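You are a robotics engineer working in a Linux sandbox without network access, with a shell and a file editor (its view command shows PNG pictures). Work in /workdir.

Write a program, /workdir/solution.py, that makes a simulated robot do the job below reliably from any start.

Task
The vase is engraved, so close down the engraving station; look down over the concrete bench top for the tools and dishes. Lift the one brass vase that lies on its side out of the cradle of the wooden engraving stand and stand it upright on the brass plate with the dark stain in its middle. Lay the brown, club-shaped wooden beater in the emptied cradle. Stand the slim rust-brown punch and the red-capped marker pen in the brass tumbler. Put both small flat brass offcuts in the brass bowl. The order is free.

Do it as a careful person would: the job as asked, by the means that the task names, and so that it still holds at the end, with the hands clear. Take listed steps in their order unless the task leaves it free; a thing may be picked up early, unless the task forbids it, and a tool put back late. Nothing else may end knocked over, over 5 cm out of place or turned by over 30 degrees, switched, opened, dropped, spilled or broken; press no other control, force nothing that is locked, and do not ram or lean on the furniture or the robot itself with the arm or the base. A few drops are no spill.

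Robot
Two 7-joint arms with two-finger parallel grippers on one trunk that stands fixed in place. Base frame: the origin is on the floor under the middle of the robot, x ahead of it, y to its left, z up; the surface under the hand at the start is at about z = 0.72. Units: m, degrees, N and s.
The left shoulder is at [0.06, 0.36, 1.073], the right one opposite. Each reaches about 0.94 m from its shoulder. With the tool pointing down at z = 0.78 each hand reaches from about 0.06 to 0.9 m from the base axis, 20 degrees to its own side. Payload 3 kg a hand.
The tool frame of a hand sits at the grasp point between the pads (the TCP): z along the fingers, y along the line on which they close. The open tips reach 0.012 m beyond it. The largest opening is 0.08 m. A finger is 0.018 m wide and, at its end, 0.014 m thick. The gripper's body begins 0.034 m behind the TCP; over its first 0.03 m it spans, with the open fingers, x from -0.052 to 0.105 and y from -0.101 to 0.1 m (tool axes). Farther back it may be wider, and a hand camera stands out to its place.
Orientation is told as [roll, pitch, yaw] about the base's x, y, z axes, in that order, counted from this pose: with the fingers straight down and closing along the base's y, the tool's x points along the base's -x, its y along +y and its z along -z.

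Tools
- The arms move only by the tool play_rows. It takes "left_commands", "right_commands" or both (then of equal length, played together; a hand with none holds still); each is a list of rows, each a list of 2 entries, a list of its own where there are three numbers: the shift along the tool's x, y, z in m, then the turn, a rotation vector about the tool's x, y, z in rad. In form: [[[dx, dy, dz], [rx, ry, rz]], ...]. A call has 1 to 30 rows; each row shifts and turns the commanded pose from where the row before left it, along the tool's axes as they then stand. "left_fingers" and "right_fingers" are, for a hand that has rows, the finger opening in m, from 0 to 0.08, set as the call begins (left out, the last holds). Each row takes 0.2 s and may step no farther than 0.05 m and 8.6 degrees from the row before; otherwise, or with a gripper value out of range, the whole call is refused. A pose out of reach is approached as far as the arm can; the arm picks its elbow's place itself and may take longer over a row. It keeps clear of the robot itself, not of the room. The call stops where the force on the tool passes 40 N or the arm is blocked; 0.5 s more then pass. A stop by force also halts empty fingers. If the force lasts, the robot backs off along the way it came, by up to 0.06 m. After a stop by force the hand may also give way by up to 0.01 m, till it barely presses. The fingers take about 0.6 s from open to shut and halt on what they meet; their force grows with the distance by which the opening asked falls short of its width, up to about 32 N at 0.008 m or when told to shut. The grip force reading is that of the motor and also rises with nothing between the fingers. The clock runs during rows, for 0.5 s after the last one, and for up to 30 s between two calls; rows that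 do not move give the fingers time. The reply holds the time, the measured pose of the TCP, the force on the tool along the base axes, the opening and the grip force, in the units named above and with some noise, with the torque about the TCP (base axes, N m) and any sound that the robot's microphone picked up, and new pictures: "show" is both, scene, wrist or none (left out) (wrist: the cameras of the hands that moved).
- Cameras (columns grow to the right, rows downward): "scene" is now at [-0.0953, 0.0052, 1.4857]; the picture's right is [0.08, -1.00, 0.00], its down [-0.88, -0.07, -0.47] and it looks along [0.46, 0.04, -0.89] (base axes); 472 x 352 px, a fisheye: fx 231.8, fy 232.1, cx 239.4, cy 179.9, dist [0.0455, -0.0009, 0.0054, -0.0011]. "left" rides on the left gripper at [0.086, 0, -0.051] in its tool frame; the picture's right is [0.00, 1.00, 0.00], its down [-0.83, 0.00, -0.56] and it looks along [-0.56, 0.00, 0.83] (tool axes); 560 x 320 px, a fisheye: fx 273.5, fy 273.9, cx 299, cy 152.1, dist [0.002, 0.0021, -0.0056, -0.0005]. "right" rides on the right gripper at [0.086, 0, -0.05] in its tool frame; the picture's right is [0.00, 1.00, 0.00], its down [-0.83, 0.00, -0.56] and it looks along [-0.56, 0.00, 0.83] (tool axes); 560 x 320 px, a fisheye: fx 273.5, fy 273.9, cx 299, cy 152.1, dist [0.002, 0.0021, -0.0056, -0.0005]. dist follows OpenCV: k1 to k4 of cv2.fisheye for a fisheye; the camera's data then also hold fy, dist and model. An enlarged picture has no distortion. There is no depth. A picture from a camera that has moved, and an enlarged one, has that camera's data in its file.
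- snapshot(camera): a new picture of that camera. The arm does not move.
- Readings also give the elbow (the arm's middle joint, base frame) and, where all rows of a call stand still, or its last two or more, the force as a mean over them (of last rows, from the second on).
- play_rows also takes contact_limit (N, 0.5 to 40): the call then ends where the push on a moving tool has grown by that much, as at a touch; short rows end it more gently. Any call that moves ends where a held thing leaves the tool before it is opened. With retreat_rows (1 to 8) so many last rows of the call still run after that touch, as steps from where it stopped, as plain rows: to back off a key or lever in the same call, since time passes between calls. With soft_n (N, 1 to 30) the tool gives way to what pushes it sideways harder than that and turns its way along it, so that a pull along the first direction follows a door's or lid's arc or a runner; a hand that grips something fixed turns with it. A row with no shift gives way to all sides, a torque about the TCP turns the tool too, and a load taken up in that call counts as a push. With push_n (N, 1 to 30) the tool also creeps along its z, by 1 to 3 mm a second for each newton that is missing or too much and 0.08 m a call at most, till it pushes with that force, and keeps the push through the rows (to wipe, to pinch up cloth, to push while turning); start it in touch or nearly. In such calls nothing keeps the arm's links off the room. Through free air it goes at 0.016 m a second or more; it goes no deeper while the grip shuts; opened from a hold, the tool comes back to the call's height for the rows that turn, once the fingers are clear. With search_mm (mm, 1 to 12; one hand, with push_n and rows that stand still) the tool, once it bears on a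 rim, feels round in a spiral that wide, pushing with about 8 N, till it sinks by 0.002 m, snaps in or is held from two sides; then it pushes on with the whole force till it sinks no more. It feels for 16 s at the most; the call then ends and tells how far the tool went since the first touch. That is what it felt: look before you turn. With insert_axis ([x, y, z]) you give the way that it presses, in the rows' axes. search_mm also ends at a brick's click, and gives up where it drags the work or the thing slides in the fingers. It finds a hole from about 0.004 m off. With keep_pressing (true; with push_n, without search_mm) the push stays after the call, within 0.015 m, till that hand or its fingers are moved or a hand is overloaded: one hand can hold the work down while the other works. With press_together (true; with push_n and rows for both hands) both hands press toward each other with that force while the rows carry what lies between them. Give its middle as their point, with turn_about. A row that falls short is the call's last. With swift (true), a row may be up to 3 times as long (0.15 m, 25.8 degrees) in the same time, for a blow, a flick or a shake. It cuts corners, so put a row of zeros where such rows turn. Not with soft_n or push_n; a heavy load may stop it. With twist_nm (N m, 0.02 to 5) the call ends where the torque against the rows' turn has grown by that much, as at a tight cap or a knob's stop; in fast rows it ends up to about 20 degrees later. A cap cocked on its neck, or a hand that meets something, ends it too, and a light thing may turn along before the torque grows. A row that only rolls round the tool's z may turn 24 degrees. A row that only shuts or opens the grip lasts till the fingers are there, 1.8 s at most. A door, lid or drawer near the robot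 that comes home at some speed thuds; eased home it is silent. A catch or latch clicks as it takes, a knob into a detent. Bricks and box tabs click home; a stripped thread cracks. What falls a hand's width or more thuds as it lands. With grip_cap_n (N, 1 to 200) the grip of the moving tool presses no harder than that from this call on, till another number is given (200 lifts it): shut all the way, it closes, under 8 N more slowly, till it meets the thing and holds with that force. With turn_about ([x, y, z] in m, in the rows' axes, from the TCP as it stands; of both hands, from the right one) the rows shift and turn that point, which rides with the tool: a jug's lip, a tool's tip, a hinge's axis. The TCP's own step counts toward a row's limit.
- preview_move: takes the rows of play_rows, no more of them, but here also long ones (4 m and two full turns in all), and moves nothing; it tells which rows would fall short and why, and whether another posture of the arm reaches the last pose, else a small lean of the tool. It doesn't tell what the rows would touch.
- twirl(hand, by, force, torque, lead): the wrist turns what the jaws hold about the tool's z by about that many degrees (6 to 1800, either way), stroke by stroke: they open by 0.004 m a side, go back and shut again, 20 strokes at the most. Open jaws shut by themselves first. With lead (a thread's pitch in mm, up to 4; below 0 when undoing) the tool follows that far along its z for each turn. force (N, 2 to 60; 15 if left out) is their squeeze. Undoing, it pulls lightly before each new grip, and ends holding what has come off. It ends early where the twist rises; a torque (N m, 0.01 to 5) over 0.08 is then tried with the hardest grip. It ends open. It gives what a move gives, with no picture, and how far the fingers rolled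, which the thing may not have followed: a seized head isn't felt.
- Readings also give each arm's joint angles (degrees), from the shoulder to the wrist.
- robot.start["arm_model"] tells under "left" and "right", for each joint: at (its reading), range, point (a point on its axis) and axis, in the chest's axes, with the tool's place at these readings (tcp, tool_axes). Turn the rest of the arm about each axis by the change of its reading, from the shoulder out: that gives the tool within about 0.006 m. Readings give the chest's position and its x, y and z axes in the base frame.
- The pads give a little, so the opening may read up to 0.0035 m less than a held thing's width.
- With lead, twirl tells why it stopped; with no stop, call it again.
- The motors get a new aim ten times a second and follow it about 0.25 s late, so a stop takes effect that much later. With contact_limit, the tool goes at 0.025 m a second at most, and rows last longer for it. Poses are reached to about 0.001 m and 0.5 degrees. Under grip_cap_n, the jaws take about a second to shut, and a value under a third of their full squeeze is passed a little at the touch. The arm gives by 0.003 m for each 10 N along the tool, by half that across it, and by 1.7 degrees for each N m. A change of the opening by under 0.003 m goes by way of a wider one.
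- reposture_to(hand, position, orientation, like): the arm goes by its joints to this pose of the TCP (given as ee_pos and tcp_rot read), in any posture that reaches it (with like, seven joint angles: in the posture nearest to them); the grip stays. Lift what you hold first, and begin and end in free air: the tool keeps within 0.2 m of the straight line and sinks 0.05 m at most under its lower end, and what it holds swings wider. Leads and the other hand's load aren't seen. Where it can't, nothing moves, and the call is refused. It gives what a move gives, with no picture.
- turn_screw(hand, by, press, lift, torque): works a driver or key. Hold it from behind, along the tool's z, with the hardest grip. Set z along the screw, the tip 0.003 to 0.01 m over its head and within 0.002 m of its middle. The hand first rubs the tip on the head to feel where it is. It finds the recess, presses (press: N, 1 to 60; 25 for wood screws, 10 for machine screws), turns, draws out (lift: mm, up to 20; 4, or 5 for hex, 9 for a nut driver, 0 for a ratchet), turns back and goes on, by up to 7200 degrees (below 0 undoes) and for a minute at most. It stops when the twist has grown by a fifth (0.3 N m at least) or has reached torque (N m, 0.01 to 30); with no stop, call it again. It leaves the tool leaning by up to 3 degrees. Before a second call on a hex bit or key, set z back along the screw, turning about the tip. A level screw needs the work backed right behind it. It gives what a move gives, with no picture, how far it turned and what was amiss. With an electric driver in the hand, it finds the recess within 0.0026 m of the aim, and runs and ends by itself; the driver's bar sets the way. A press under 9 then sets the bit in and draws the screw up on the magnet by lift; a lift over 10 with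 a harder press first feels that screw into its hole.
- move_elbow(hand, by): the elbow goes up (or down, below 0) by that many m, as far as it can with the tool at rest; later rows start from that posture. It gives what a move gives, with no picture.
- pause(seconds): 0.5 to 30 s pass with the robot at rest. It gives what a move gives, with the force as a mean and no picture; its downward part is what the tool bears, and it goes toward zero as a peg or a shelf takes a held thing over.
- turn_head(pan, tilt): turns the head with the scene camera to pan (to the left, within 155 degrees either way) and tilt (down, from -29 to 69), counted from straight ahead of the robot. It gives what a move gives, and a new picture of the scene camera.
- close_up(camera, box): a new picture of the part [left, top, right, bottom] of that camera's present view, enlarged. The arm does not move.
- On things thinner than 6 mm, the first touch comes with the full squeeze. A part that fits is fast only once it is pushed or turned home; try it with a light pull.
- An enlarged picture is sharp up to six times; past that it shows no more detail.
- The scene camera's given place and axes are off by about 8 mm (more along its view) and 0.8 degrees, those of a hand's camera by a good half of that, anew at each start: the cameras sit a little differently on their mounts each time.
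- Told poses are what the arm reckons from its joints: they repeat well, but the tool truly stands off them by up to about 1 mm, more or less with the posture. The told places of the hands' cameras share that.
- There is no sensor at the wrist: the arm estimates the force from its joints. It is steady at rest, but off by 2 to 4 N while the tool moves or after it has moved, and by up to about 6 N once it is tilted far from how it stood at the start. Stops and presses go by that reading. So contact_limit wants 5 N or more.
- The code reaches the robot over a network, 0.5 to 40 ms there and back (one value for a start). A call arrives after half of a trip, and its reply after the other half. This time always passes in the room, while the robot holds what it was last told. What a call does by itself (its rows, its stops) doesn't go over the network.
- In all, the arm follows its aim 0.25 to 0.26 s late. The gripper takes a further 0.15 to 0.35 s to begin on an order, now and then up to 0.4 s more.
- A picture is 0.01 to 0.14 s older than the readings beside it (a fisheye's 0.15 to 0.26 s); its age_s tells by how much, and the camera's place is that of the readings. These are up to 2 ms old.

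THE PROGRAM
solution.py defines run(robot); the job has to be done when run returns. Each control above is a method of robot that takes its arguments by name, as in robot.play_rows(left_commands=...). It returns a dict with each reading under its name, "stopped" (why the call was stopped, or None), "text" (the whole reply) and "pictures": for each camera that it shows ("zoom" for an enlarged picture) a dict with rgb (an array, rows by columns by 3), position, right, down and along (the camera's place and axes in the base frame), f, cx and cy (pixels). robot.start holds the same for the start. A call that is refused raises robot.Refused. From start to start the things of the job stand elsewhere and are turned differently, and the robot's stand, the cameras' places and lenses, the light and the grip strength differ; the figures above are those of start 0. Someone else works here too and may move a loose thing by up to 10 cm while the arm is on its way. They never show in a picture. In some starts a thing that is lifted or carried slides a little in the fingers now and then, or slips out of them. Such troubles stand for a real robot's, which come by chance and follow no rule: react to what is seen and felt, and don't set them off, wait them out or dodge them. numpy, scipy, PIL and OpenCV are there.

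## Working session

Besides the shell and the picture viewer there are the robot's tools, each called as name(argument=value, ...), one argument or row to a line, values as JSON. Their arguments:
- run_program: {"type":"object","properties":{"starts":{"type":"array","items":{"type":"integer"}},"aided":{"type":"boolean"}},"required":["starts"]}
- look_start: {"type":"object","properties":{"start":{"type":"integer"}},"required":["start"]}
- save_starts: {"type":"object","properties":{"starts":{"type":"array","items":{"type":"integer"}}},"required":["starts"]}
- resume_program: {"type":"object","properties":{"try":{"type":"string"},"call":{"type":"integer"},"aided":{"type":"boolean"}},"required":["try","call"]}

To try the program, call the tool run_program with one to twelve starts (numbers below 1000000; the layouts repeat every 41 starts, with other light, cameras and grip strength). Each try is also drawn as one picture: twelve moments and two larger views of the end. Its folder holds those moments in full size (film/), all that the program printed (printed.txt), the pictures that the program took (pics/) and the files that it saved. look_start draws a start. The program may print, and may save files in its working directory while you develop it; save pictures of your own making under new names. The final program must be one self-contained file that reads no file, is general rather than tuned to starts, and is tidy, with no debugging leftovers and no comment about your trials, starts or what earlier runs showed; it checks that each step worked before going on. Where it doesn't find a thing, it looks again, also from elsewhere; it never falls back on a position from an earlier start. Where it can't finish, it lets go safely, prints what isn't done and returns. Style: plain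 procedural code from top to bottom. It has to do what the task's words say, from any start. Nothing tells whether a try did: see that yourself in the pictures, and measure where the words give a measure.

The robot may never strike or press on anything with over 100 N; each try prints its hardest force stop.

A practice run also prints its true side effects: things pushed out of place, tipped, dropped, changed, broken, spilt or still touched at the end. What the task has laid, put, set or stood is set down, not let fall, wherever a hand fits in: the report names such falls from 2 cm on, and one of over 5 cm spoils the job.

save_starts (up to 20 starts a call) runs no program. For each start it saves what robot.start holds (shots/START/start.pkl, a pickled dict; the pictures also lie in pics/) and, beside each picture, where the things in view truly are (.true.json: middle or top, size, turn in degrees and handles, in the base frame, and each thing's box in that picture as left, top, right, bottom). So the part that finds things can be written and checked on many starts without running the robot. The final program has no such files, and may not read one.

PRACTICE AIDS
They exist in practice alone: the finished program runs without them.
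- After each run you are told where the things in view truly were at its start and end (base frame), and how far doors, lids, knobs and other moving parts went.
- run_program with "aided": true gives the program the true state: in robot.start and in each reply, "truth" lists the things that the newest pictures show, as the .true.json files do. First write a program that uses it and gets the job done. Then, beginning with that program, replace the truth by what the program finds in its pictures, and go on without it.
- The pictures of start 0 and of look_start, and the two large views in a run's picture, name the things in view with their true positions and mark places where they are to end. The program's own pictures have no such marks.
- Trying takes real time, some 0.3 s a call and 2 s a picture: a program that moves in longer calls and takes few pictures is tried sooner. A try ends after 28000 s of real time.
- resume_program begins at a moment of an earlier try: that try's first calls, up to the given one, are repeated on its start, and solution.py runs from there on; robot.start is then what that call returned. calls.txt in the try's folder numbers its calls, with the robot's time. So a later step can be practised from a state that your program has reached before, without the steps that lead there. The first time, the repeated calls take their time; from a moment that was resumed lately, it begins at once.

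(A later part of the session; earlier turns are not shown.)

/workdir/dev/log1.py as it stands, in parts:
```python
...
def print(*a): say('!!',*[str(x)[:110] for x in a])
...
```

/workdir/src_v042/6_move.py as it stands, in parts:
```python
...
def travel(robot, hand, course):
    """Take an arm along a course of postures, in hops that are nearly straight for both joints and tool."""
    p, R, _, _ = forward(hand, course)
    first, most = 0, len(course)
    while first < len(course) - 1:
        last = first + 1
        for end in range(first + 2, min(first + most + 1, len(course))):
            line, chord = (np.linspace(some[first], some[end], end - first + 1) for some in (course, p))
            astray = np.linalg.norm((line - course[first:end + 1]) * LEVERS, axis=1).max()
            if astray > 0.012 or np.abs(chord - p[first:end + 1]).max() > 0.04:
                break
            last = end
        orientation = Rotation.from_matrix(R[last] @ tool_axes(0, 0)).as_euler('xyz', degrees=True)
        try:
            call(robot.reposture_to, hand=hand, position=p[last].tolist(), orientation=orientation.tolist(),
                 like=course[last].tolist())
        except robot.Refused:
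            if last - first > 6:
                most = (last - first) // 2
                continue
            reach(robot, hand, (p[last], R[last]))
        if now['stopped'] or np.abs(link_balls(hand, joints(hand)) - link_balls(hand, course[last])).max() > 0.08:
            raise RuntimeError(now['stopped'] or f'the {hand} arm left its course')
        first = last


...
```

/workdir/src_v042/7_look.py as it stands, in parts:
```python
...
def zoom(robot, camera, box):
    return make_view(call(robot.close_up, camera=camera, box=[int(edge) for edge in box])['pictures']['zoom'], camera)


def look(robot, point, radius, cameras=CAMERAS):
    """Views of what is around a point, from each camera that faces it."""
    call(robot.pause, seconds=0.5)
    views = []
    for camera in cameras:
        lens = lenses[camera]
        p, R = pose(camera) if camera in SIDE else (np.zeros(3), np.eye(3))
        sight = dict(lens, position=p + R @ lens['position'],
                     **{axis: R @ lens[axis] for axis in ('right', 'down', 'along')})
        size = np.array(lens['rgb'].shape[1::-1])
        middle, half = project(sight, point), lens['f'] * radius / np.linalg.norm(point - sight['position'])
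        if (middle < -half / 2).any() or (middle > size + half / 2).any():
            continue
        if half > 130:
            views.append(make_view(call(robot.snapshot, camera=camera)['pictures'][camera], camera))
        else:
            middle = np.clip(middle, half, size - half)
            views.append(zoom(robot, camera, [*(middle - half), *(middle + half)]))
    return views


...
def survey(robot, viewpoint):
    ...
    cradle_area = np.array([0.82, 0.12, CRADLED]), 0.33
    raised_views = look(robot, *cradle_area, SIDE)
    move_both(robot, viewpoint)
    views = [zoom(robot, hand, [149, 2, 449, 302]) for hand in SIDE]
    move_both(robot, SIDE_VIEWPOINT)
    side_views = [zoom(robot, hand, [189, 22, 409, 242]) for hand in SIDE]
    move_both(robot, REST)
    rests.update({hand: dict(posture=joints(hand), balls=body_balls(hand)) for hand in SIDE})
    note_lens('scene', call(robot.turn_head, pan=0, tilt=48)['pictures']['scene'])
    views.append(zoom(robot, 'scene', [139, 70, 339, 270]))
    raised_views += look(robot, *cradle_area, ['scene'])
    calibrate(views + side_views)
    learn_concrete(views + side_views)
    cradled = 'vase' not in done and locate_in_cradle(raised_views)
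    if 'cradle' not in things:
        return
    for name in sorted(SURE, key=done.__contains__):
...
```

View /tmp/a.png

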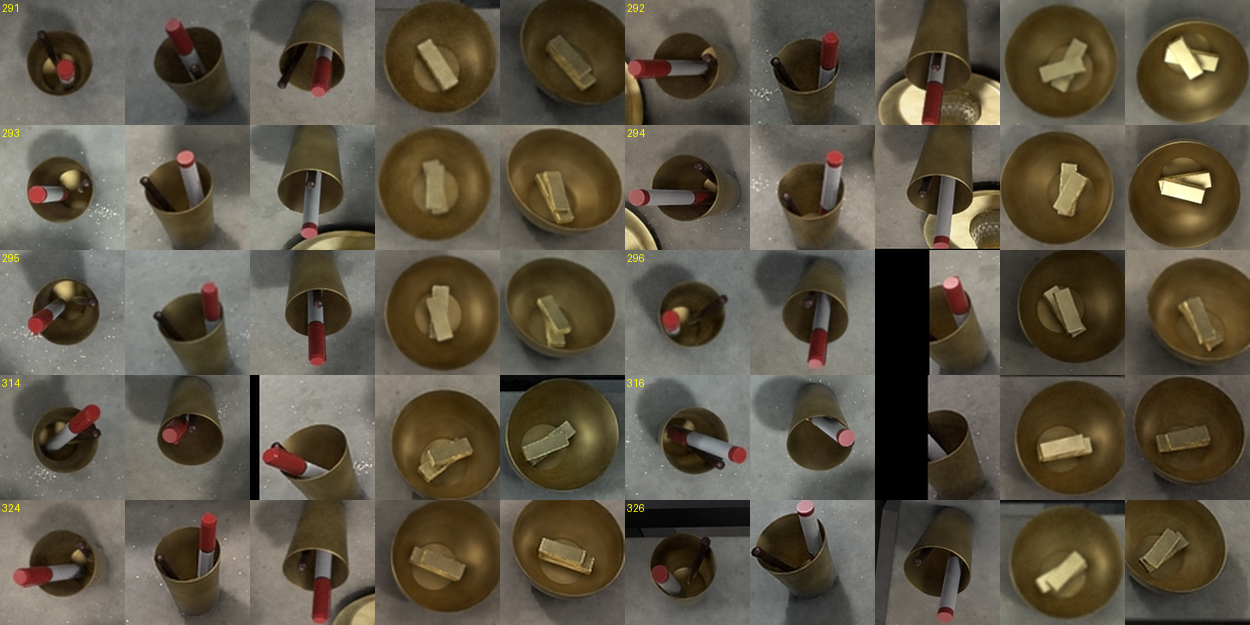

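```bash
cd /workdir && cmp solution.py dev/final_042.py && python -c "
import random; random.seed(7); s=[random.randrange(1000,999999) for _ in range(10)]; print(s,[x%41 for x in s])"
```

```text
[340563, 994908, 159176, 415002, 683554, 51631, 76954, 862168, 562913, 99702] [17, 2, 14, 0, 2, 12, 38, 20, 24, 31]
```

run_program(
  starts=[340563,994908,159176,415002,683554,51631,76954,862168,562913,99702],
  aided=false,
)

```text
start 340563: the program ran to its end; ended at 474 s after 245 calls; force stops 0; side effects: none; picture: runs/043_start340563/film.png
truly, at the start (base frame, m): unfinished brass vase middle [0.827, 0.11, 1.067], turned -77.0 degrees; tarnished brass plate middle [0.505, -0.193, 0.73], turned 167.0 degrees; wooden beater middle [0.474, 0.265, 0.736], turned 40.0 degrees; stand cradle top [0.827, 0.11, 1.03], turned -77.0 degrees; marker pen middle [0.291, 0.24, 0.729], turned 89.0 degrees; brass tumbler middle [0.419, 0.004, 0.768], turned 20.0 degrees; engraving stand middle [0.832, 0.107, 0.889], turned -90.0 degrees; engraving punch middle [0.341, 0.057, 0.724], turned -91.0 degrees; brass offcut middle [0.29, -0.075, 0.724], turned -76.0 degrees; brass bowl middle [0.302, -0.253, 0.745], turned 102.0 degrees; brass offcut middle [0.348, -0.423, 0.724], turned -108.0 degrees
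truly, at the end (base frame, m): unfinished brass vase middle [0.502, -0.195, 0.875], turned 36.0 degrees; tarnished brass plate middle [0.505, -0.193, 0.73], turned 167.0 degrees; wooden beater middle [0.822, 0.108, 1.061], turned 13.0 degrees; stand cradle top [0.827, 0.11, 1.03], turned -77.0 degrees; marker pen middle [0.426, -0.016, 0.792], turned 114.0 degrees; brass tumbler middle [0.419, 0.004, 0.768], turned 20.0 degrees; engraving stand middle [0.832, 0.107, 0.889], turned -90.0 degrees; brass offcut middle [0.301, -0.254, 0.74], turned 24.0 degrees; brass bowl middle [0.302, -0.253, 0.745], turned 102.0 degrees; brass offcut middle [0.303, -0.252, 0.732], turned -157.0 degrees; finished brass vase middle [0.487, 0.631, 0.878], turned -65.0 degrees
truly, parts that move: washer slides from 0 (shut) to 6 (open) mm: -0 at the start, -0 to -0 on the way, 0 at the end; rail nut turns from 0 (shut) to 1440 (open) degrees: 0 at the start, 0 to 0 on the way, 0 at the end; rail nut turns from 0 (shut) to 1440 (open) degrees: 0 at the start, 0 to 0 on the way, 0 at the end; rail nut turns from 0 (shut) to 1440 (open) degrees: 0 at the start, 0 to 0 on the way, 0 at the end

start 994908: the program ran to its end; ended at 641 s after 324 calls; force stops 0; side effects: tumbler tipped; tumbler was pushed out of place; picture: runs/043_start994908/film.png
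truly, at the start (base frame, m): unfinished brass vase middle [0.777, 0.11, 1.067], turned -77.0 degrees; tarnished brass plate middle [0.546, -0.15, 0.73], turned -95.0 degrees; wooden beater middle [0.43, 0.29, 0.736], turned 0.0 degrees; stand cradle top [0.777, 0.11, 1.03], turned -77.0 degrees; marker pen middle [0.268, 0.191, 0.729], turned -48.0 degrees; brass tumbler middle [0.463, 0.062, 0.768], turned -146.0 degrees; engraving stand middle [0.782, 0.107, 0.889], turned -90.0 degrees; engraving punch middle [0.291, 0.057, 0.724], turned -91.0 degrees; brass offcut middle [0.306, -0.181, 0.724], turned -69.0 degrees; brass bowl middle [0.305, -0.346, 0.745], turned -157.0 degrees; brass offcut middle [0.361, -0.481, 0.724], turned 81.0 degrees; rail nut middle [0.734, 0.03, 1.019], turned to 0.0 degrees (shut 0.0, open 1440.0); rail nut middle [0.924, 0.054, 1.02], turned to 0.0 degrees (shut 0.0, open 1440.0)
truly, at the end (base frame, m): unfinished brass vase middle [0.545, -0.144, 0.875], turned -119.0 degrees; tarnished brass plate middle [0.546, -0.15, 0.73], turned -95.0 degrees; wooden beater middle [0.758, 0.105, 1.064], turned 13.0 degrees; stand cradle top [0.777, 0.11, 1.03], turned -77.0 degrees; marker pen middle [0.359, 0.126, 0.732], turned 140.0 degrees; brass tumbler middle [0.408, 0.091, 0.751], turned -135.0 degrees; engraving stand middle [0.782, 0.107, 0.889], turned -90.0 degrees; engraving punch middle [0.395, 0.11, 0.728], turned 48.0 degrees; brass offcut middle [0.302, -0.347, 0.739], turned -165.0 degrees; brass bowl middle [0.305, -0.346, 0.745], turned -157.0 degrees; brass offcut middle [0.303, -0.346, 0.731], turned -174.0 degrees; finished brass vase middle [0.437, 0.631, 0.878], turned -65.0 degrees
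truly, parts that move: rail nut turns from 0 (shut) to 1440 (open) degrees: 0 at the start, 0 to 0 on the way, 0 at the end; rail nut turns from 0 (shut) to 1440 (open) degrees: 0 at the start, 0 to 0 on the way, 0 at the end; rail nut turns from 0 (shut) to 1440 (open) degrees: 0 at the start, 0 to 0 on the way, 0 at the end; washer slides from 0 (shut) to 6 (open) mm: -0 at the start, -0 to -0 on the way, 0 at the end
the pen is not seen in its place
the pen is not seen in its place
Not sure: the punch was let go at the tumbler but is not seen there.
Not sure: the pen was let go at the tumbler but is not seen there.

start 159176: the program ran to its end; ended at 516 s after 247 calls; force stops 0; side effects: none; picture: runs/043_start159176/film.png
truly, at the start (base frame, m): unfinished brass vase middle [0.777, 0.21, 1.067], turned -77.0 degrees; tarnished brass plate middle [0.47, -0.02, 0.73], turned -90.0 degrees; wooden beater middle [0.43, 0.39, 0.736], turned 0.0 degrees; stand cradle top [0.777, 0.21, 1.03], turned -77.0 degrees; marker pen middle [0.21, 0.211, 0.729], turned 98.0 degrees; brass tumbler middle [0.41, 0.302, 0.768], turned 148.0 degrees; engraving stand middle [0.782, 0.207, 0.889], turned -90.0 degrees; engraving punch middle [0.291, 0.157, 0.724], turned -91.0 degrees; brass offcut middle [0.317, -0.068, 0.724], turned -111.0 degrees; brass bowl middle [0.376, -0.23, 0.745], turned 106.0 degrees; brass offcut middle [0.331, -0.337, 0.724], turned 7.0 degrees; rail nut middle [0.734, 0.13, 1.019], turned to 0.0 degrees (shut 0.0, open 1440.0)
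truly, at the end (base frame, m): unfinished brass vase middle [0.467, -0.025, 0.875], turned 52.0 degrees; tarnished brass plate middle [0.47, -0.02, 0.73], turned -90.0 degrees; wooden beater middle [0.781, 0.21, 1.06], turned -167.0 degrees; stand cradle top [0.777, 0.21, 1.03], turned -77.0 degrees; marker pen middle [0.411, 0.281, 0.792], turned 94.0 degrees; brass tumbler middle [0.41, 0.302, 0.768], turned 148.0 degrees; engraving stand middle [0.782, 0.207, 0.889], turned -90.0 degrees; engraving punch middle [0.411, 0.319, 0.779], turned -74.0 degrees; brass offcut middle [0.376, -0.231, 0.739], turned -118.0 degrees; brass bowl middle [0.376, -0.23, 0.745], turned 106.0 degrees; finished brass vase middle [0.437, 0.731, 0.878], turned -65.0 degrees
truly, parts that move: rail nut turns from 0 (shut) to 1440 (open) degrees: 0 at the start, 0 to 0 on the way, 0 at the end; washer slides from 0 (shut) to 6 (open) mm: -0 at the start, -0 to -0 on the way, -0 at the end; rail nut turns from 0 (shut) to 1440 (open) degrees: 0 at the start, 0 to 0 on the way, 0 at the end; rail nut turns from 0 (shut) to 1440 (open) degrees: 0 at the start, 0 to 0 on the way, 0 at the end

start 415002: the program ran to its end; ended at 729 s after 360 calls; force stops 0; side effects: none; picture: runs/043_start415002/film.png
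truly, at the start (base frame, m): unfinished brass vase middle [0.827, 0.16, 1.067], turned -77.0 degrees; tarnished brass plate middle [0.475, -0.037, 0.73], turned 80.0 degrees; wooden beater middle [0.48, 0.34, 0.736], turned 0.0 degrees; stand cradle top [0.827, 0.16, 1.03], turned -77.0 degrees; marker pen middle [0.329, 0.256, 0.729], turned 152.0 degrees; brass tumbler middle [0.456, 0.202, 0.768], turned 91.0 degrees; engraving stand middle [0.832, 0.157, 0.889], turned -90.0 degrees; engraving punch middle [0.341, 0.107, 0.724], turned -91.0 degrees; brass offcut middle [0.329, -0.059, 0.724], turned 61.0 degrees; brass bowl middle [0.302, -0.323, 0.745], turned -10.0 degrees; brass offcut middle [0.477, -0.228, 0.724], turned 175.0 degrees; rail nut middle [0.784, 0.08, 1.019], turned to 0.0 degrees (shut 0.0, open 1440.0)
truly, at the end (base frame, m): unfinished brass vase middle [0.472, -0.04, 0.875], turned 25.0 degrees; tarnished brass plate middle [0.475, -0.037, 0.73], turned 80.0 degrees; wooden beater middle [0.826, 0.159, 1.06], turned 13.0 degrees; stand cradle top [0.827, 0.16, 1.03], turned -77.0 degrees; marker pen middle [0.457, 0.222, 0.792], turned 89.0 degrees; brass tumbler middle [0.456, 0.202, 0.768], turned 91.0 degrees; engraving stand middle [0.832, 0.157, 0.889], turned -90.0 degrees; brass offcut middle [0.303, -0.323, 0.74], turned -26.0 degrees; brass bowl middle [0.302, -0.323, 0.745], turned -10.0 degrees; brass offcut middle [0.303, -0.324, 0.732], turned 165.0 degrees; finished brass vase middle [0.487, 0.681, 0.878], turned -65.0 degrees
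truly, parts that move: rail nut turns from 0 (shut) to 1440 (open) degrees: 0 at the start, 0 to 0 on the way, 0 at the end; washer slides from 0 (shut) to 6 (open) mm: -0 at the start, -0 to -0 on the way, -0 at the end; rail nut turns from 0 (shut) to 1440 (open) degrees: 0 at the start, 0 to 0 on the way, 0 at the end; rail nut turns from 0 (shut) to 1440 (open) degrees: 0 at the start, 0 to 0 on the way, 0 at the end
stopped in row 6 (right hand): the held thing left the tool; the commanded pose is now the measured one
the pen is not in the fingers

start 683554: the program ran to its end; ended at 507 s after 271 calls; force stops 0; side effects: none; picture: runs/043_start683554/film.png
truly, at the start (base frame, m): unfinished brass vase middle [0.777, 0.11, 1.067], turned -77.0 degrees; tarnished brass plate middle [0.546, -0.15, 0.73], turned -95.0 degrees; wooden beater middle [0.43, 0.29, 0.736], turned 0.0 degrees; stand cradle top [0.777, 0.11, 1.03], turned -77.0 degrees; marker pen middle [0.268, 0.191, 0.729], turned -48.0 degrees; brass tumbler middle [0.463, 0.062, 0.768], turned -146.0 degrees; engraving stand middle [0.782, 0.107, 0.889], turned -90.0 degrees; engraving punch middle [0.291, 0.057, 0.724], turned -91.0 degrees; brass offcut middle [0.306, -0.181, 0.724], turned -69.0 degrees; brass bowl middle [0.305, -0.346, 0.745], turned -157.0 degrees; brass offcut middle [0.361, -0.481, 0.724], turned 81.0 degrees; rail nut middle [0.734, 0.03, 1.019], turned to 0.0 degrees (shut 0.0, open 1440.0)
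truly, at the end (base frame, m): unfinished brass vase middle [0.546, -0.147, 0.875], turned -123.0 degrees; tarnished brass plate middle [0.546, -0.15, 0.73], turned -95.0 degrees; wooden beater middle [0.762, 0.106, 1.063], turned 13.0 degrees; stand cradle top [0.777, 0.11, 1.03], turned -77.0 degrees; marker pen middle [0.442, 0.062, 0.792], turned 161.0 degrees; brass tumbler middle [0.463, 0.062, 0.768], turned -147.0 degrees; engraving stand middle [0.782, 0.107, 0.889], turned -90.0 degrees; brass offcut middle [0.301, -0.348, 0.738], turned -149.0 degrees; brass bowl middle [0.305, -0.346, 0.745], turned -157.0 degrees; brass offcut middle [0.307, -0.344, 0.731], turned -136.0 degrees; finished brass vase middle [0.437, 0.631, 0.878], turned -65.0 degrees
truly, parts that move: rail nut turns from 0 (shut) to 1440 (open) degrees: 0 at the start, 0 to 0 on the way, 0 at the end; washer slides from 0 (shut) to 6 (open) mm: -0 at the start, -0 to -0 on the way, -0 at the end; rail nut turns from 0 (shut) to 1440 (open) degrees: 0 at the start, 0 to 0 on the way, 0 at the end; rail nut turns from 0 (shut) to 1440 (open) degrees: 0 at the start, 0 to 0 on the way, 0 at the end

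start 51631: the program ran to its end; ended at 473 s after 252 calls; force stops 0; side effects: none; picture: runs/043_start51631/film.png
truly, at the start (base frame, m): unfinished brass vase middle [0.827, 0.16, 1.067], turned -77.0 degrees; tarnished brass plate middle [0.52, -0.07, 0.73], turned -90.0 degrees; wooden beater middle [0.574, 0.389, 0.736], turned 177.0 degrees; stand cradle top [0.827, 0.16, 1.03], turned -77.0 degrees; marker pen middle [0.455, 0.275, 0.729], turned 162.0 degrees; brass tumbler middle [0.279, 0.107, 0.768], turned -83.0 degrees; engraving stand middle [0.832, 0.157, 0.889], turned -90.0 degrees; engraving punch middle [0.341, 0.107, 0.724], turned -91.0 degrees; brass offcut middle [0.294, -0.127, 0.724], turned 122.0 degrees; brass bowl middle [0.329, -0.279, 0.745], turned 100.0 degrees; brass offcut middle [0.471, -0.322, 0.724], turned 17.0 degrees; rail nut middle [0.784, 0.08, 1.019], turned to 0.0 degrees (shut 0.0, open 1440.0)
truly, at the end (base frame, m): unfinished brass vase middle [0.516, -0.072, 0.875], turned 50.0 degrees; tarnished brass plate middle [0.52, -0.07, 0.73], turned -90.0 degrees; wooden beater middle [0.814, 0.156, 1.063], turned -167.0 degrees; stand cradle top [0.827, 0.16, 1.03], turned -77.0 degrees; marker pen middle [0.29, 0.109, 0.791], turned 137.0 degrees; brass tumbler middle [0.279, 0.107, 0.768], turned -83.0 degrees; engraving stand middle [0.832, 0.157, 0.889], turned -90.0 degrees; brass offcut middle [0.328, -0.279, 0.74], turned 72.0 degrees; brass bowl middle [0.329, -0.279, 0.745], turned 100.0 degrees; finished brass vase middle [0.487, 0.681, 0.878], turned -65.0 degrees
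truly, parts that move: rail nut turns from 0 (shut) to 1440 (open) degrees: 0 at the start, 0 to 0 on the way, 0 at the end; washer slides from 0 (shut) to 6 (open) mm: -0 at the start, -0 to -0 on the way, -0 at the end; rail nut turns from 0 (shut) to 1440 (open) degrees: 0 at the start, 0 to 0 on the way, 0 at the end; rail nut turns from 0 (shut) to 1440 (open) degrees: 0 at the start, 0 to 0 on the way, 0 at the end

start 76954: the program ran to its end; ended at 478 s after 249 calls; force stops 0; side effects: none; picture: runs/043_start76954/film.png
truly, at the start (base frame, m): unfinished brass vase middle [0.777, 0.11, 1.067], turned -77.0 degrees; tarnished brass plate middle [0.47, -0.12, 0.73], turned -90.0 degrees; wooden beater middle [0.458, 0.291, 0.736], turned -179.0 degrees; stand cradle top [0.777, 0.11, 1.03], turned -77.0 degrees; marker pen middle [0.231, 0.186, 0.729], turned -105.0 degrees; brass tumbler middle [0.357, 0.192, 0.768], turned 117.0 degrees; engraving stand middle [0.782, 0.107, 0.889], turned -90.0 degrees; engraving punch middle [0.291, 0.057, 0.724], turned -91.0 degrees; brass offcut middle [0.242, -0.065, 0.724], turned 47.0 degrees; brass bowl middle [0.255, -0.271, 0.745], turned -140.0 degrees; brass offcut middle [0.295, -0.42, 0.724], turned 104.0 degrees; rail nut middle [0.734, 0.03, 1.019], turned to 0.0 degrees (shut 0.0, open 1440.0)
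truly, at the end (base frame, m): unfinished brass vase middle [0.472, -0.117, 0.875], turned -107.0 degrees; tarnished brass plate middle [0.47, -0.12, 0.73], turned -90.0 degrees; wooden beater middle [0.759, 0.106, 1.064], turned -167.0 degrees; stand cradle top [0.777, 0.11, 1.03], turned -77.0 degrees; marker pen middle [0.367, 0.173, 0.792], turned -81.0 degrees; brass tumbler middle [0.357, 0.192, 0.768], turned 117.0 degrees; engraving stand middle [0.782, 0.107, 0.889], turned -90.0 degrees; brass offcut middle [0.262, -0.279, 0.738], turned 109.0 degrees; brass bowl middle [0.255, -0.271, 0.745], turned -140.0 degrees; brass offcut middle [0.255, -0.268, 0.731], turned 94.0 degrees; finished brass vase middle [0.437, 0.631, 0.878], turned -65.0 degrees
truly, parts that move: rail nut turns from 0 (shut) to 1440 (open) degrees: 0 at the start, 0 to 0 on the way, 0 at the end; washer slides from 0 (shut) to 6 (open) mm: -0 at the start, -0 to -0 on the way, -0 at the end; rail nut turns from 0 (shut) to 1440 (open) degrees: 0 at the start, 0 to 0 on the way, 0 at the end; rail nut turns from 0 (shut) to 1440 (open) degrees: 0 at the start, 0 to 0 on the way, 0 at the end

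start 862168: the program ran to its end; ended at 535 s after 275 calls; force stops 0; side effects: none; picture: runs/043_start862168/film.png
truly, at the start (base frame, m): unfinished brass vase middle [0.777, 0.11, 1.067], turned -77.0 degrees; tarnished brass plate middle [0.536, -0.191, 0.73], turned -86.0 degrees; wooden beater middle [0.493, 0.207, 0.736], turned -96.0 degrees; stand cradle top [0.777, 0.11, 1.03], turned -77.0 degrees; marker pen middle [0.277, 0.197, 0.729], turned 59.0 degrees; brass tumbler middle [0.38, 0.177, 0.768], turned -88.0 degrees; engraving stand middle [0.782, 0.107, 0.889], turned -90.0 degrees; engraving punch middle [0.291, 0.057, 0.724], turned -91.0 degrees; brass offcut middle [0.239, -0.152, 0.724], turned 15.0 degrees; brass bowl middle [0.246, -0.296, 0.745], turned 28.0 degrees; brass offcut middle [0.404, -0.333, 0.724], turned -92.0 degrees; rail nut middle [0.734, 0.03, 1.019], turned to 0.0 degrees (shut 0.0, open 1440.0)
truly, at the end (base frame, m): unfinished brass vase middle [0.536, -0.188, 0.875], turned -124.0 degrees; tarnished brass plate middle [0.536, -0.191, 0.73], turned -86.0 degrees; wooden beater middle [0.778, 0.11, 1.06], turned 13.0 degrees; stand cradle top [0.777, 0.11, 1.03], turned -77.0 degrees; marker pen middle [0.383, 0.168, 0.791], turned 6.0 degrees; brass tumbler middle [0.38, 0.177, 0.768], turned -88.0 degrees; engraving stand middle [0.782, 0.107, 0.889], turned -90.0 degrees; brass bowl middle [0.246, -0.296, 0.745], turned 28.0 degrees; brass offcut middle [0.246, -0.296, 0.736], turned -123.0 degrees; finished brass vase middle [0.437, 0.631, 0.878], turned -65.0 degrees
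truly, parts that move: rail nut turns from 0 (shut) to 1440 (open) degrees: 0 at the start, 0 to 0 on the way, 0 at the end; washer slides from 0 (shut) to 6 (open) mm: -0 at the start, -0 to -0 on the way, -0 at the end; rail nut turns from 0 (shut) to 1440 (open) degrees: 0 at the start, 0 to 0 on the way, 0 at the end; rail nut turns from 0 (shut) to 1440 (open) degrees: 0 at the start, 0 to 0 on the way, 0 at the end
the hand did not get to the pen

start 562913: the program ran to its end; ended at 546 s after 283 calls; force stops 0; side effects: none; picture: runs/043_start562913/film.png
truly, at the start (base frame, m): unfinished brass vase middle [0.827, 0.06, 1.067], turned -77.0 degrees; tarnished brass plate middle [0.501, -0.257, 0.73], turned -103.0 degrees; wooden beater middle [0.667, 0.331, 0.736], turned -95.0 degrees; stand cradle top [0.827, 0.06, 1.03], turned -77.0 degrees; marker pen middle [0.501, 0.087, 0.729], turned 57.0 degrees; brass tumbler middle [0.381, 0.146, 0.768], turned 90.0 degrees; engraving stand middle [0.832, 0.057, 0.889], turned -90.0 degrees; engraving punch middle [0.341, 0.007, 0.724], turned -91.0 degrees; brass offcut middle [0.278, -0.158, 0.724], turned 174.0 degrees; brass bowl middle [0.301, -0.35, 0.745], turned 79.0 degrees; brass offcut middle [0.32, -0.492, 0.724], turned 97.0 degrees
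truly, at the end (base frame, m): unfinished brass vase middle [0.503, -0.258, 0.875], turned -117.0 degrees; tarnished brass plate middle [0.501, -0.257, 0.73], turned -103.0 degrees; wooden beater middle [0.806, 0.055, 1.064], turned 13.0 degrees; stand cradle top [0.827, 0.06, 1.03], turned -77.0 degrees; marker pen middle [0.388, 0.135, 0.791], turned -126.0 degrees; brass tumbler middle [0.381, 0.146, 0.768], turned 90.0 degrees; engraving stand middle [0.832, 0.057, 0.889], turned -90.0 degrees; engraving punch middle [0.371, 0.164, 0.78], turned -76.0 degrees; brass offcut middle [0.302, -0.353, 0.74], turned 102.0 degrees; brass bowl middle [0.301, -0.35, 0.745], turned 79.0 degrees; finished brass vase middle [0.487, 0.581, 0.878], turned -65.0 degrees; big brass vase middle [0.447, 0.776, 0.917], turned -75.0 degrees
truly, parts that move: washer slides from 0 (shut) to 6 (open) mm: -0 at the start, -0 to -0 on the way, 0 at the end; rail nut turns from 0 (shut) to 1440 (open) degrees: 0 at the start, 0 to 0 on the way, 0 at the end; rail nut turns from 0 (shut) to 1440 (open) degrees: 0 at the start, 0 to 0 on the way, 0 at the end; rail nut turns from 0 (shut) to 1440 (open) degrees: 0 at the start, 0 to 0 on the way, 0 at the end

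start 99702: the program ran to its end; ended at 459 s after 237 calls; force stops 0; side effects: none; picture: runs/043_start99702/film.png
truly, at the start (base frame, m): unfinished brass vase middle [0.777, 0.11, 1.067], turned -77.0 degrees; tarnished brass plate middle [0.47, -0.12, 0.73], turned -90.0 degrees; wooden beater middle [0.43, 0.29, 0.736], turned 0.0 degrees; stand cradle top [0.777, 0.11, 1.03], turned -77.0 degrees; marker pen middle [0.302, 0.227, 0.729], turned -165.0 degrees; brass tumbler middle [0.445, 0.106, 0.768], turned -163.0 degrees; engraving stand middle [0.782, 0.107, 0.889], turned -90.0 degrees; engraving punch middle [0.291, 0.057, 0.724], turned -91.0 degrees; brass offcut middle [0.215, 0.041, 0.724], turned -111.0 degrees; brass bowl middle [0.338, -0.465, 0.745], turned 104.0 degrees; brass offcut middle [0.44, -0.347, 0.724], turned -124.0 degrees; rail nut middle [0.734, 0.03, 1.019], turned to 0.0 degrees (shut 0.0, open 1440.0)
truly, at the end (base frame, m): unfinished brass vase middle [0.466, -0.117, 0.875], turned -106.0 degrees; tarnished brass plate middle [0.47, -0.12, 0.73], turned -90.0 degrees; wooden beater middle [0.767, 0.107, 1.062], turned 13.0 degrees; stand cradle top [0.777, 0.11, 1.03], turned -77.0 degrees; marker pen middle [0.437, 0.093, 0.791], turned -10.0 degrees; brass tumbler middle [0.445, 0.106, 0.768], turned -163.0 degrees; engraving stand middle [0.782, 0.107, 0.889], turned -90.0 degrees; engraving punch middle [0.458, 0.121, 0.78], turned -103.0 degrees; brass offcut middle [0.338, -0.467, 0.74], turned 172.0 degrees; brass bowl middle [0.338, -0.465, 0.745], turned 104.0 degrees; brass offcut middle [0.336, -0.465, 0.732], turned 147.0 degrees; finished brass vase middle [0.437,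 0.631, 0.878], turned -65.0 degrees
truly, parts that move: rail nut turns from 0 (shut) to 1440 (open) degrees: 0 at the start, 0 to 0 on the way, 0 at the end; washer slides from 0 (shut) to 6 (open) mm: -0 at the start, -0 to -0 on the way, -0 at the end; rail nut turns from 0 (shut) to 1440 (open) degrees: 0 at the start, 0 to 0 on the way, 0 at the end; rail nut turns from 0 (shut) to 1440 (open) degrees: 0 at the start, 0 to 0 on the way, 0 at the end
```

```bash
cd /workdir; s=994908; awk '{printf "%s:%s:%s ", $1,$2,$4} END{print ""}' runs/043_start$s/calls.txt | sed 's/play_rows/R/g; s/reposture_to/P/g; s/close_up/z/g; s/snapshot/S/g; s/pause/w/g; s/turn_head/H/g' | tr ' ' '\n' | sed -n '80,200p' | tr '\n' ' ' | fold -w 200; echo; ls runs/043_start$s/pics | grep png | tr '\n' ' '
```

```text
80:141.3:z 81:143.4:R 82:145.5:R 83:146.5:w 84:146.6:z 85:146.6:S 86:146.6:z 87:151.9:P 88:153.6:P 89:155.9:P 90:157.4:R 91:159.8:P 92:161.8:P 93:163.2:P 94:164.2:w 95:164.2:z 96:164.3:z 97:164.3:S 98
:173.2:R 99:177.4:R 100:178.9:R 101:181.0:R 102:182.2:R 103:183.9:R 104:198.2:P 105:200.0:P 106:201.4:P 107:202.9:P 108:203.9:w 109:203.9:z 110:204.0:z 111:204.0:S 112:213.8:R 113:218.4:R 114:221.3:R 
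115:222.4:w 116:222.4:z 117:222.4:z 118:222.5:S 119:223.4:R 120:225.3:R 121:227.5:R 122:228.5:w 123:228.5:z 124:228.6:z 125:228.6:S 126:236.0:P 127:237.4:P 128:239.2:P 129:240.6:P 130:242.6:R 131:244.
9:P 132:247.0:P 133:248.2:P 134:249.6:P 135:250.6:w 136:250.6:z 137:250.7:S 138:250.7:z 139:258.3:R 140:262.5:R 141:264.1:R 142:266.2:R 143:267.3:R 144:269.1:R 145:283.9:P 146:285.6:P 147:287.2:P 148:
288.6:P 149:289.6:w 150:289.6:z 151:289.7:S 152:289.7:z 153:308.7:P 154:309.7:w 155:309.8:z 156:309.8:S 157:309.8:z 158:317.6:R 159:323.6:R 160:324.6:w 161:324.7:z 162:324.7:S 163:324.8:z 164:326.8:R 
165:329.0:R 166:330.0:w 167:330.0:z 168:330.1:S 169:330.1:z 170:334.7:P 171:336.0:P 172:337.4:P 173:338.4:P 174:339.5:w 175:339.5:z 176:339.5:z 177:344.3:R 178:344.3:z 179:344.3:z 180:348.1:R 181:348.
1:z 182:348.2:z 183:349.9:R 184:350.9:H 185:351.0:z 186:352.0:w 187:352.1:z 188:383.2:R 189:385.5:P 190:387.6:P 191:388.9:P 192:389.9:w 193:389.9:z 194:390.0:z 195:390.0:S 196:396.8:R 197:401.1:R 198:
402.8:R 199:405.0:R 200:406.3:R 
000_left.png 000_right.png 000_scene.png 002_left.png 003_right.png 005_zoom.png 006_zoom.png 009_zoom.png 010_zoom.png 012_scene.png 013_zoom.png 015_zoom.png 022_zoom.png 023_zoom.png 024_right.png 039_zoom.png 040_zoom.png 041_right.png 048_zoom.png 049_zoom.png 050_right.png 055_zoom.png 056_zoom.png 057_right.png 069_zoom.png 070_left.png 071_zoom.png 086_zoom.png 087_left.png 088_zoom.png 094_zoom.png 095_left.png 096_zoom.png 101_zoom.png 102_left.png 103_zoom.png 114_zoom.png 115_zoom.png 116_right.png 131_zoom.png 132_zoom.png 133_right.png 139_zoom.png 140_zoom.png 141_right.png 147_zoom.png 148_zoom.png 149_right.png 162_zoom.png 163_left.png 164_zoom.png 178_zoom.png 179_left.png 180_zoom.png 184_zoom.png 185_left.png 186_zoom.png 190_zoom.png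 191_left.png 192_zoom.png 197_zoom.png 198_left.png 199_zoom.png 205_zoom.png 206_zoom.png 209_zoom.png 210_zoom.png 212_zoom.png 213_zoom.png 215_scene.png 216_zoom.png 218_zoom.png 225_zoom.png 226_zoom.png 227_right.png 240_zoom.png 241_zoom.png 242_right.png 248_zoom.png 249_zoom.png 250_right.png 254_zoom.png 255_zoom.png 256_right.png 262_zoom.png 263_zoom.png 266_zoom.png 267_zoom.png 269_zoom.png 270_zoom.png 272_scene.png 273_zoom.png 275_zoom.png 282_zoom.png 283_zoom.png 284_right.png 297_zoom.png 298_zoom.png 299_right.png 304_zoom.png 305_zoom.png 306_right.png 310_zoom.png 311_zoom.png 312_right.png 320_zoom.png 321_zoom.png 322_right.png 335_zoom.png 336_zoom.png 337_right.png 344_zoom.png 345_zoom.png 346_right.png 351_zoom.png 352_zoom.png 354_zoom.png 355_zoom.png 358_zoom.png 359_zoom.png 361_scene.png 362_zoom.png 364_zoom.png 
```

```bash
cd /workdir; cmp solution.py dev/final_042.py && echo same; wc -l src/*.py; ls runs | tail -15; cat runs/043_start994908/printed.txt; sed -n 135,200p runs/043_start994908/calls.txt | cut -c1-220
```

```text
same
   27 src/1_head.py
  161 src/2_arm.py
  123 src/3_cam.py
  289 src/4_find.py
  314 src/5_plan.py
  109 src/6_move.py
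  234 src/7_look.py
  177 src/8_job.py
 1434 total
042_start296
042_start314
042_start316
042_start324
042_start326
043_start159176
043_start340563
043_start415002
043_start51631
043_start562913
043_start683554
043_start76954
043_start862168
043_start994908
043_start99702
the pen is not seen in its place
the pen is not seen in its place
Not sure: the punch was let go at the tumbler but is not seen there.
Not sure: the pen was let go at the tumbler but is not seen there.
135 250.6 s pause
136 250.6 s close_up
137 250.7 s snapshot
138 250.7 s close_up
139 258.3 s play_rows
140 262.5 s play_rows
141 264.1 s play_rows
142 266.2 s play_rows
143 267.3 s play_rows
144 269.1 s play_rows
145 283.9 s reposture_to
146 285.6 s reposture_to
147 287.2 s reposture_to
148 288.6 s reposture_to
149 289.6 s pause
150 289.6 s close_up
151 289.7 s snapshot
152 289.7 s close_up
153 308.7 s reposture_to
154 309.7 s pause
155 309.8 s close_up
156 309.8 s snapshot
157 309.8 s close_up
158 317.6 s play_rows
159 323.6 s play_rows
160 324.6 s pause
161 324.7 s close_up
162 324.7 s snapshot
163 324.8 s close_up
164 326.8 s play_rows
165 329.0 s play_rows
166 330.0 s pause
167 330.0 s close_up
168 330.1 s snapshot
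169 330.1 s close_up
170 334.7 s reposture_to
171 336.0 s reposture_to
172 337.4 s reposture_to
173 338.4 s reposture_to
174 339.5 s pause
175 339.5 s close_up
176 339.5 s close_up
177 344.3 s play_rows
178 344.3 s close_up
179 344.3 s close_up
180 348.1 s play_rows
181 348.1 s close_up
182 348.2 s close_up
183 349.9 s play_rows
184 350.9 s turn_head
185 351.0 s close_up
186 352.0 s pause
187 352.1 s close_up
188 383.2 s play_rows
189 385.5 s reposture_to
190 387.6 s reposture_to
191 388.9 s reposture_to
192 389.9 s pause
193 389.9 s close_up
194 390.0 s close_up
195 390.0 s snapshot
196 396.8 s play_rows
197 401.1 s play_rows
198 402.8 s play_rows
199 405.0 s play_rows
200 406.3 s play_rows
```

```bash
cd /workdir; cat src/8_job.py
```

```text
# ------------------------------------------------------------------- the job

def gripped(name, hand):
    width = SIZES[name][1]
    return 0.5 * width < now[hand + '_width'] < width + 0.012 and now[hand + '_grip_force'] > 5


def check_grip(name, hand):
    if not gripped(name, hand):
        raise RuntimeError(f'the {name} is not in the fingers')


def take(robot, plan):
    """Look at a thing from close by, grip it and lift it. Give its hold, or None if the plan no longer fits."""
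    name, hand, opening = plan['name'], plan['hand'], SIZES[plan['name']][0]
    (path,), _ = grip_paths(name, plan['grip'][None])
    cost = hand_cost(surroundings(hand, but=name), *frames(path), opening).max()
    set_fingers(robot, hand, opening, rows=1)
    go_to(robot, hand, plan['posture'])
    if name not in look_around(robot, hand, things[name][0])[1]:
        raise RuntimeError(f'the {name} is not where it was')
    (path,), (hold,) = grip_paths(name, plan['grip'][None])
    outside, target = frames(path[0]), frames(path[-1])
    way, turn = apart(hand, outside)
    if way > 0.02 or turn > 12 or hand_cost(surroundings(hand, but=name), *frames(path), opening).max() > 2 * cost + 2:
        return None
    reach(robot, hand, outside)
    try:
        if not glide(robot, hand, (target[0] + 0.008 * unit(outside[0] - target[0]), target[1]), contact_limit=8):
            glide(robot, hand, target, step=0.0016, contact_limit=8)
        if apart(hand, target)[0] > 0.006:
            bumps.append(target[0])
            raise RuntimeError(f'the hand did not get to the {name}')
        set_fingers(robot, hand, 0, rows=6)
        for lifted, step in ((over(target, 0.015), 0.005), (outside, 0.015)):
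            check_grip(name, hand)
            reach(robot, hand, lifted, step=step)
        check_grip(name, hand)
    except RuntimeError:
        if gripped(name, hand):
            glide(robot, hand, target, contact_limit=8)
        set_fingers(robot, hand, opening)
        glide(robot, hand, outside, contact_limit=10)
        raise
    return hold


def let_go(robot, name, hand):
    """Open the fingers just enough, and draw back along them."""
    width = SIZES[name][1]
    set_fingers(robot, hand, width + (0.024 if width > 0.03 else 0.011))
    reach(robot, hand, behind(pose(hand), 0.07), step=0.01)


def set_down(robot, name, hand, hold, spot):
    """Carry a thing over a spot or else its goal, look at both, and lower it till it touches. Tell whether it rests.

    The hold is kept up to date in place."""
    _, width, _, drop = SIZES[name]
    dish = None if spot or GOALS[name] == 'cradle' else GOALS[name]
    room = surroundings(hand, but=name)
    cost, _, draws, course = plan_goal(room, hand, name, spot, np.zeros(1), joints(hand)[None], hold[None], True)
    if cost > NO_WAY:
        return False
    travel(robot, hand, course)
    check_grip(name, hand)
    things[name] = held(hold, *pose(hand))
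    views, found = look_around(robot, hand, (things[name][0] + (spot or things[GOALS[name]])[0]) / 2, but=name)
    if dish and dish not in found:
        aim = things[dish][0]
        travel(robot, hand, course[::-1])
        things[name] = held(hold, *pose(hand))
        if dish not in look_around(robot, hand, aim, but=name)[1] or has_moved(dish, aim):
            return False
        travel(robot, hand, course)
        views = look(robot, pose(hand)[0], 0.2)
    if name in LARGE or dish == 'tumbler':
        hold[:] = measure_hold(name, hand, hold, views)
    target = frames(goal_poses(name, spot, hold[None], draws[None])[0])
    way, turn = apart(hand, over(target, drop))
    if way > 0.03 or turn > 15 or hand_cost(surroundings(hand, but=name), *target, width + 0.014) > NO_WAY:
        return False
    reach(robot, hand, over(target, drop))
    if not glide(robot, hand, over(target, 0.012), contact_limit=6):
        glide(robot, hand, over(target, 0 if dish == 'bowl' else -0.015), step=0.0012, contact_limit=5)
    things[name] = held(hold, *pose(hand))
    if gripped(name, hand) and pose(hand)[0][2] < target[0][2] + 0.02 and not (dish and has_gone(robot, dish)):
        if (name, dish) == ('punch', 'tumbler'):
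            glide(robot, hand, over(pose(hand), 0.007))   # so that the fingertips open clear of the rim
        return True
    set_fingers(robot, hand, 0 if gripped(name, hand) else width + 0.014, rows=3)
    reach(robot, hand, over(target, drop))
    return False


def carry_out(robot, plan):
    """Make one move and check it. A thing that cannot be brought to its goal is laid on a free spot."""
    name, hand, spot = plan['name'], plan['hand'], plan['spot']
    park(robot, but=hand)
    hold = take(robot, plan)
    if hold is None:
        return
    for attempt in range(9):
        try:
            if set_down(robot, name, hand, hold, spot):
                break
        except (RuntimeError, robot.Refused) as trouble:
            print(trouble)
        if not gripped(name, hand):
            del things[name]
            raise RuntimeError(f'the {name} slipped out of the fingers')
        if attempt >= 3:
            spot = free_spots(name)[attempt - 3]
    else:
        p, R = pose(hand)
        glide(robot, hand, (np.array([p[0], p[1], BENCH]), R), contact_limit=6)
        things[name] = held(hold, *pose(hand))
        let_go(robot, name, hand)
        raise RuntimeError(f'the {name} was lowered where the hand stood')
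    things[name] = held(hold, *pose(hand))
    let_go(robot, name, hand)
    if spot:
        things[name] = things[name][0] * [1, 1, 0] + spot[0] * UP, turned('z', heading(things[name][1]))
        if not plan['spot']:
            raise RuntimeError(f'the {name} was laid aside')
        return
    if GOALS[name] == 'bowl':
        things[name][0][2] = BENCH + 0.015 + 0.007 * sum(GOALS[other] == 'bowl' for other in done)
    done.append(name)
    if not in_place(name, look(robot, things[name][0], 0.2)):
        unsure.add(name)
        raise RuntimeError(f'the {name} is not seen in its place')


def work(robot):
    """Move one thing after another; look over the bench at first, after each mishap, and at the end."""
    tries = dict.fromkeys(GOALS, 0)
    looks, fresh = 0, False
    while True:
        looked_enough = looks >= len(VIEWPOINTS)
        plan = dict(cost=np.inf)
        if 'cradle' in things and (looked_enough or set(SHAPES) <= set(things)):
            emptied = 'vase' in things and not is_cradled()
            plan = choose([name for name, goal in GOALS.items() if name not in done and tries[name] < 8
                           and name in things and goal in things and (goal != 'cradle' or emptied)])
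        if plan['cost'] < NO_WAY:
            tries[plan['name']] += 1
            fresh = False
            try:
                carry_out(robot, plan)
                continue
            except (RuntimeError, robot.Refused) as trouble:
                print(trouble)
                looks = 0
        elif fresh and (looked_enough or len(done) == len(GOALS)):
            return
        park(robot)
        survey(robot, VIEWPOINTS[looks % len(VIEWPOINTS) if len(done) < len(GOALS) else 0])
        looks, fresh = looks + 1, True


def run(robot):
    now.update(robot.start)
    read_arms(robot.start)
    for hand in SIDE:
        note_lens(hand, robot.start['pictures'][hand])
    try:
        work(robot)
    except (RuntimeError, robot.Refused) as trouble:
        print(trouble)
    for name, goal in GOALS.items():
        if name not in done:
            print(f'Not done: the {name} has not been put in its place, the {goal}.')
        elif name in unsure:
            print(f'Not sure: the {name} was let go at the {goal} but is not seen there.')
```

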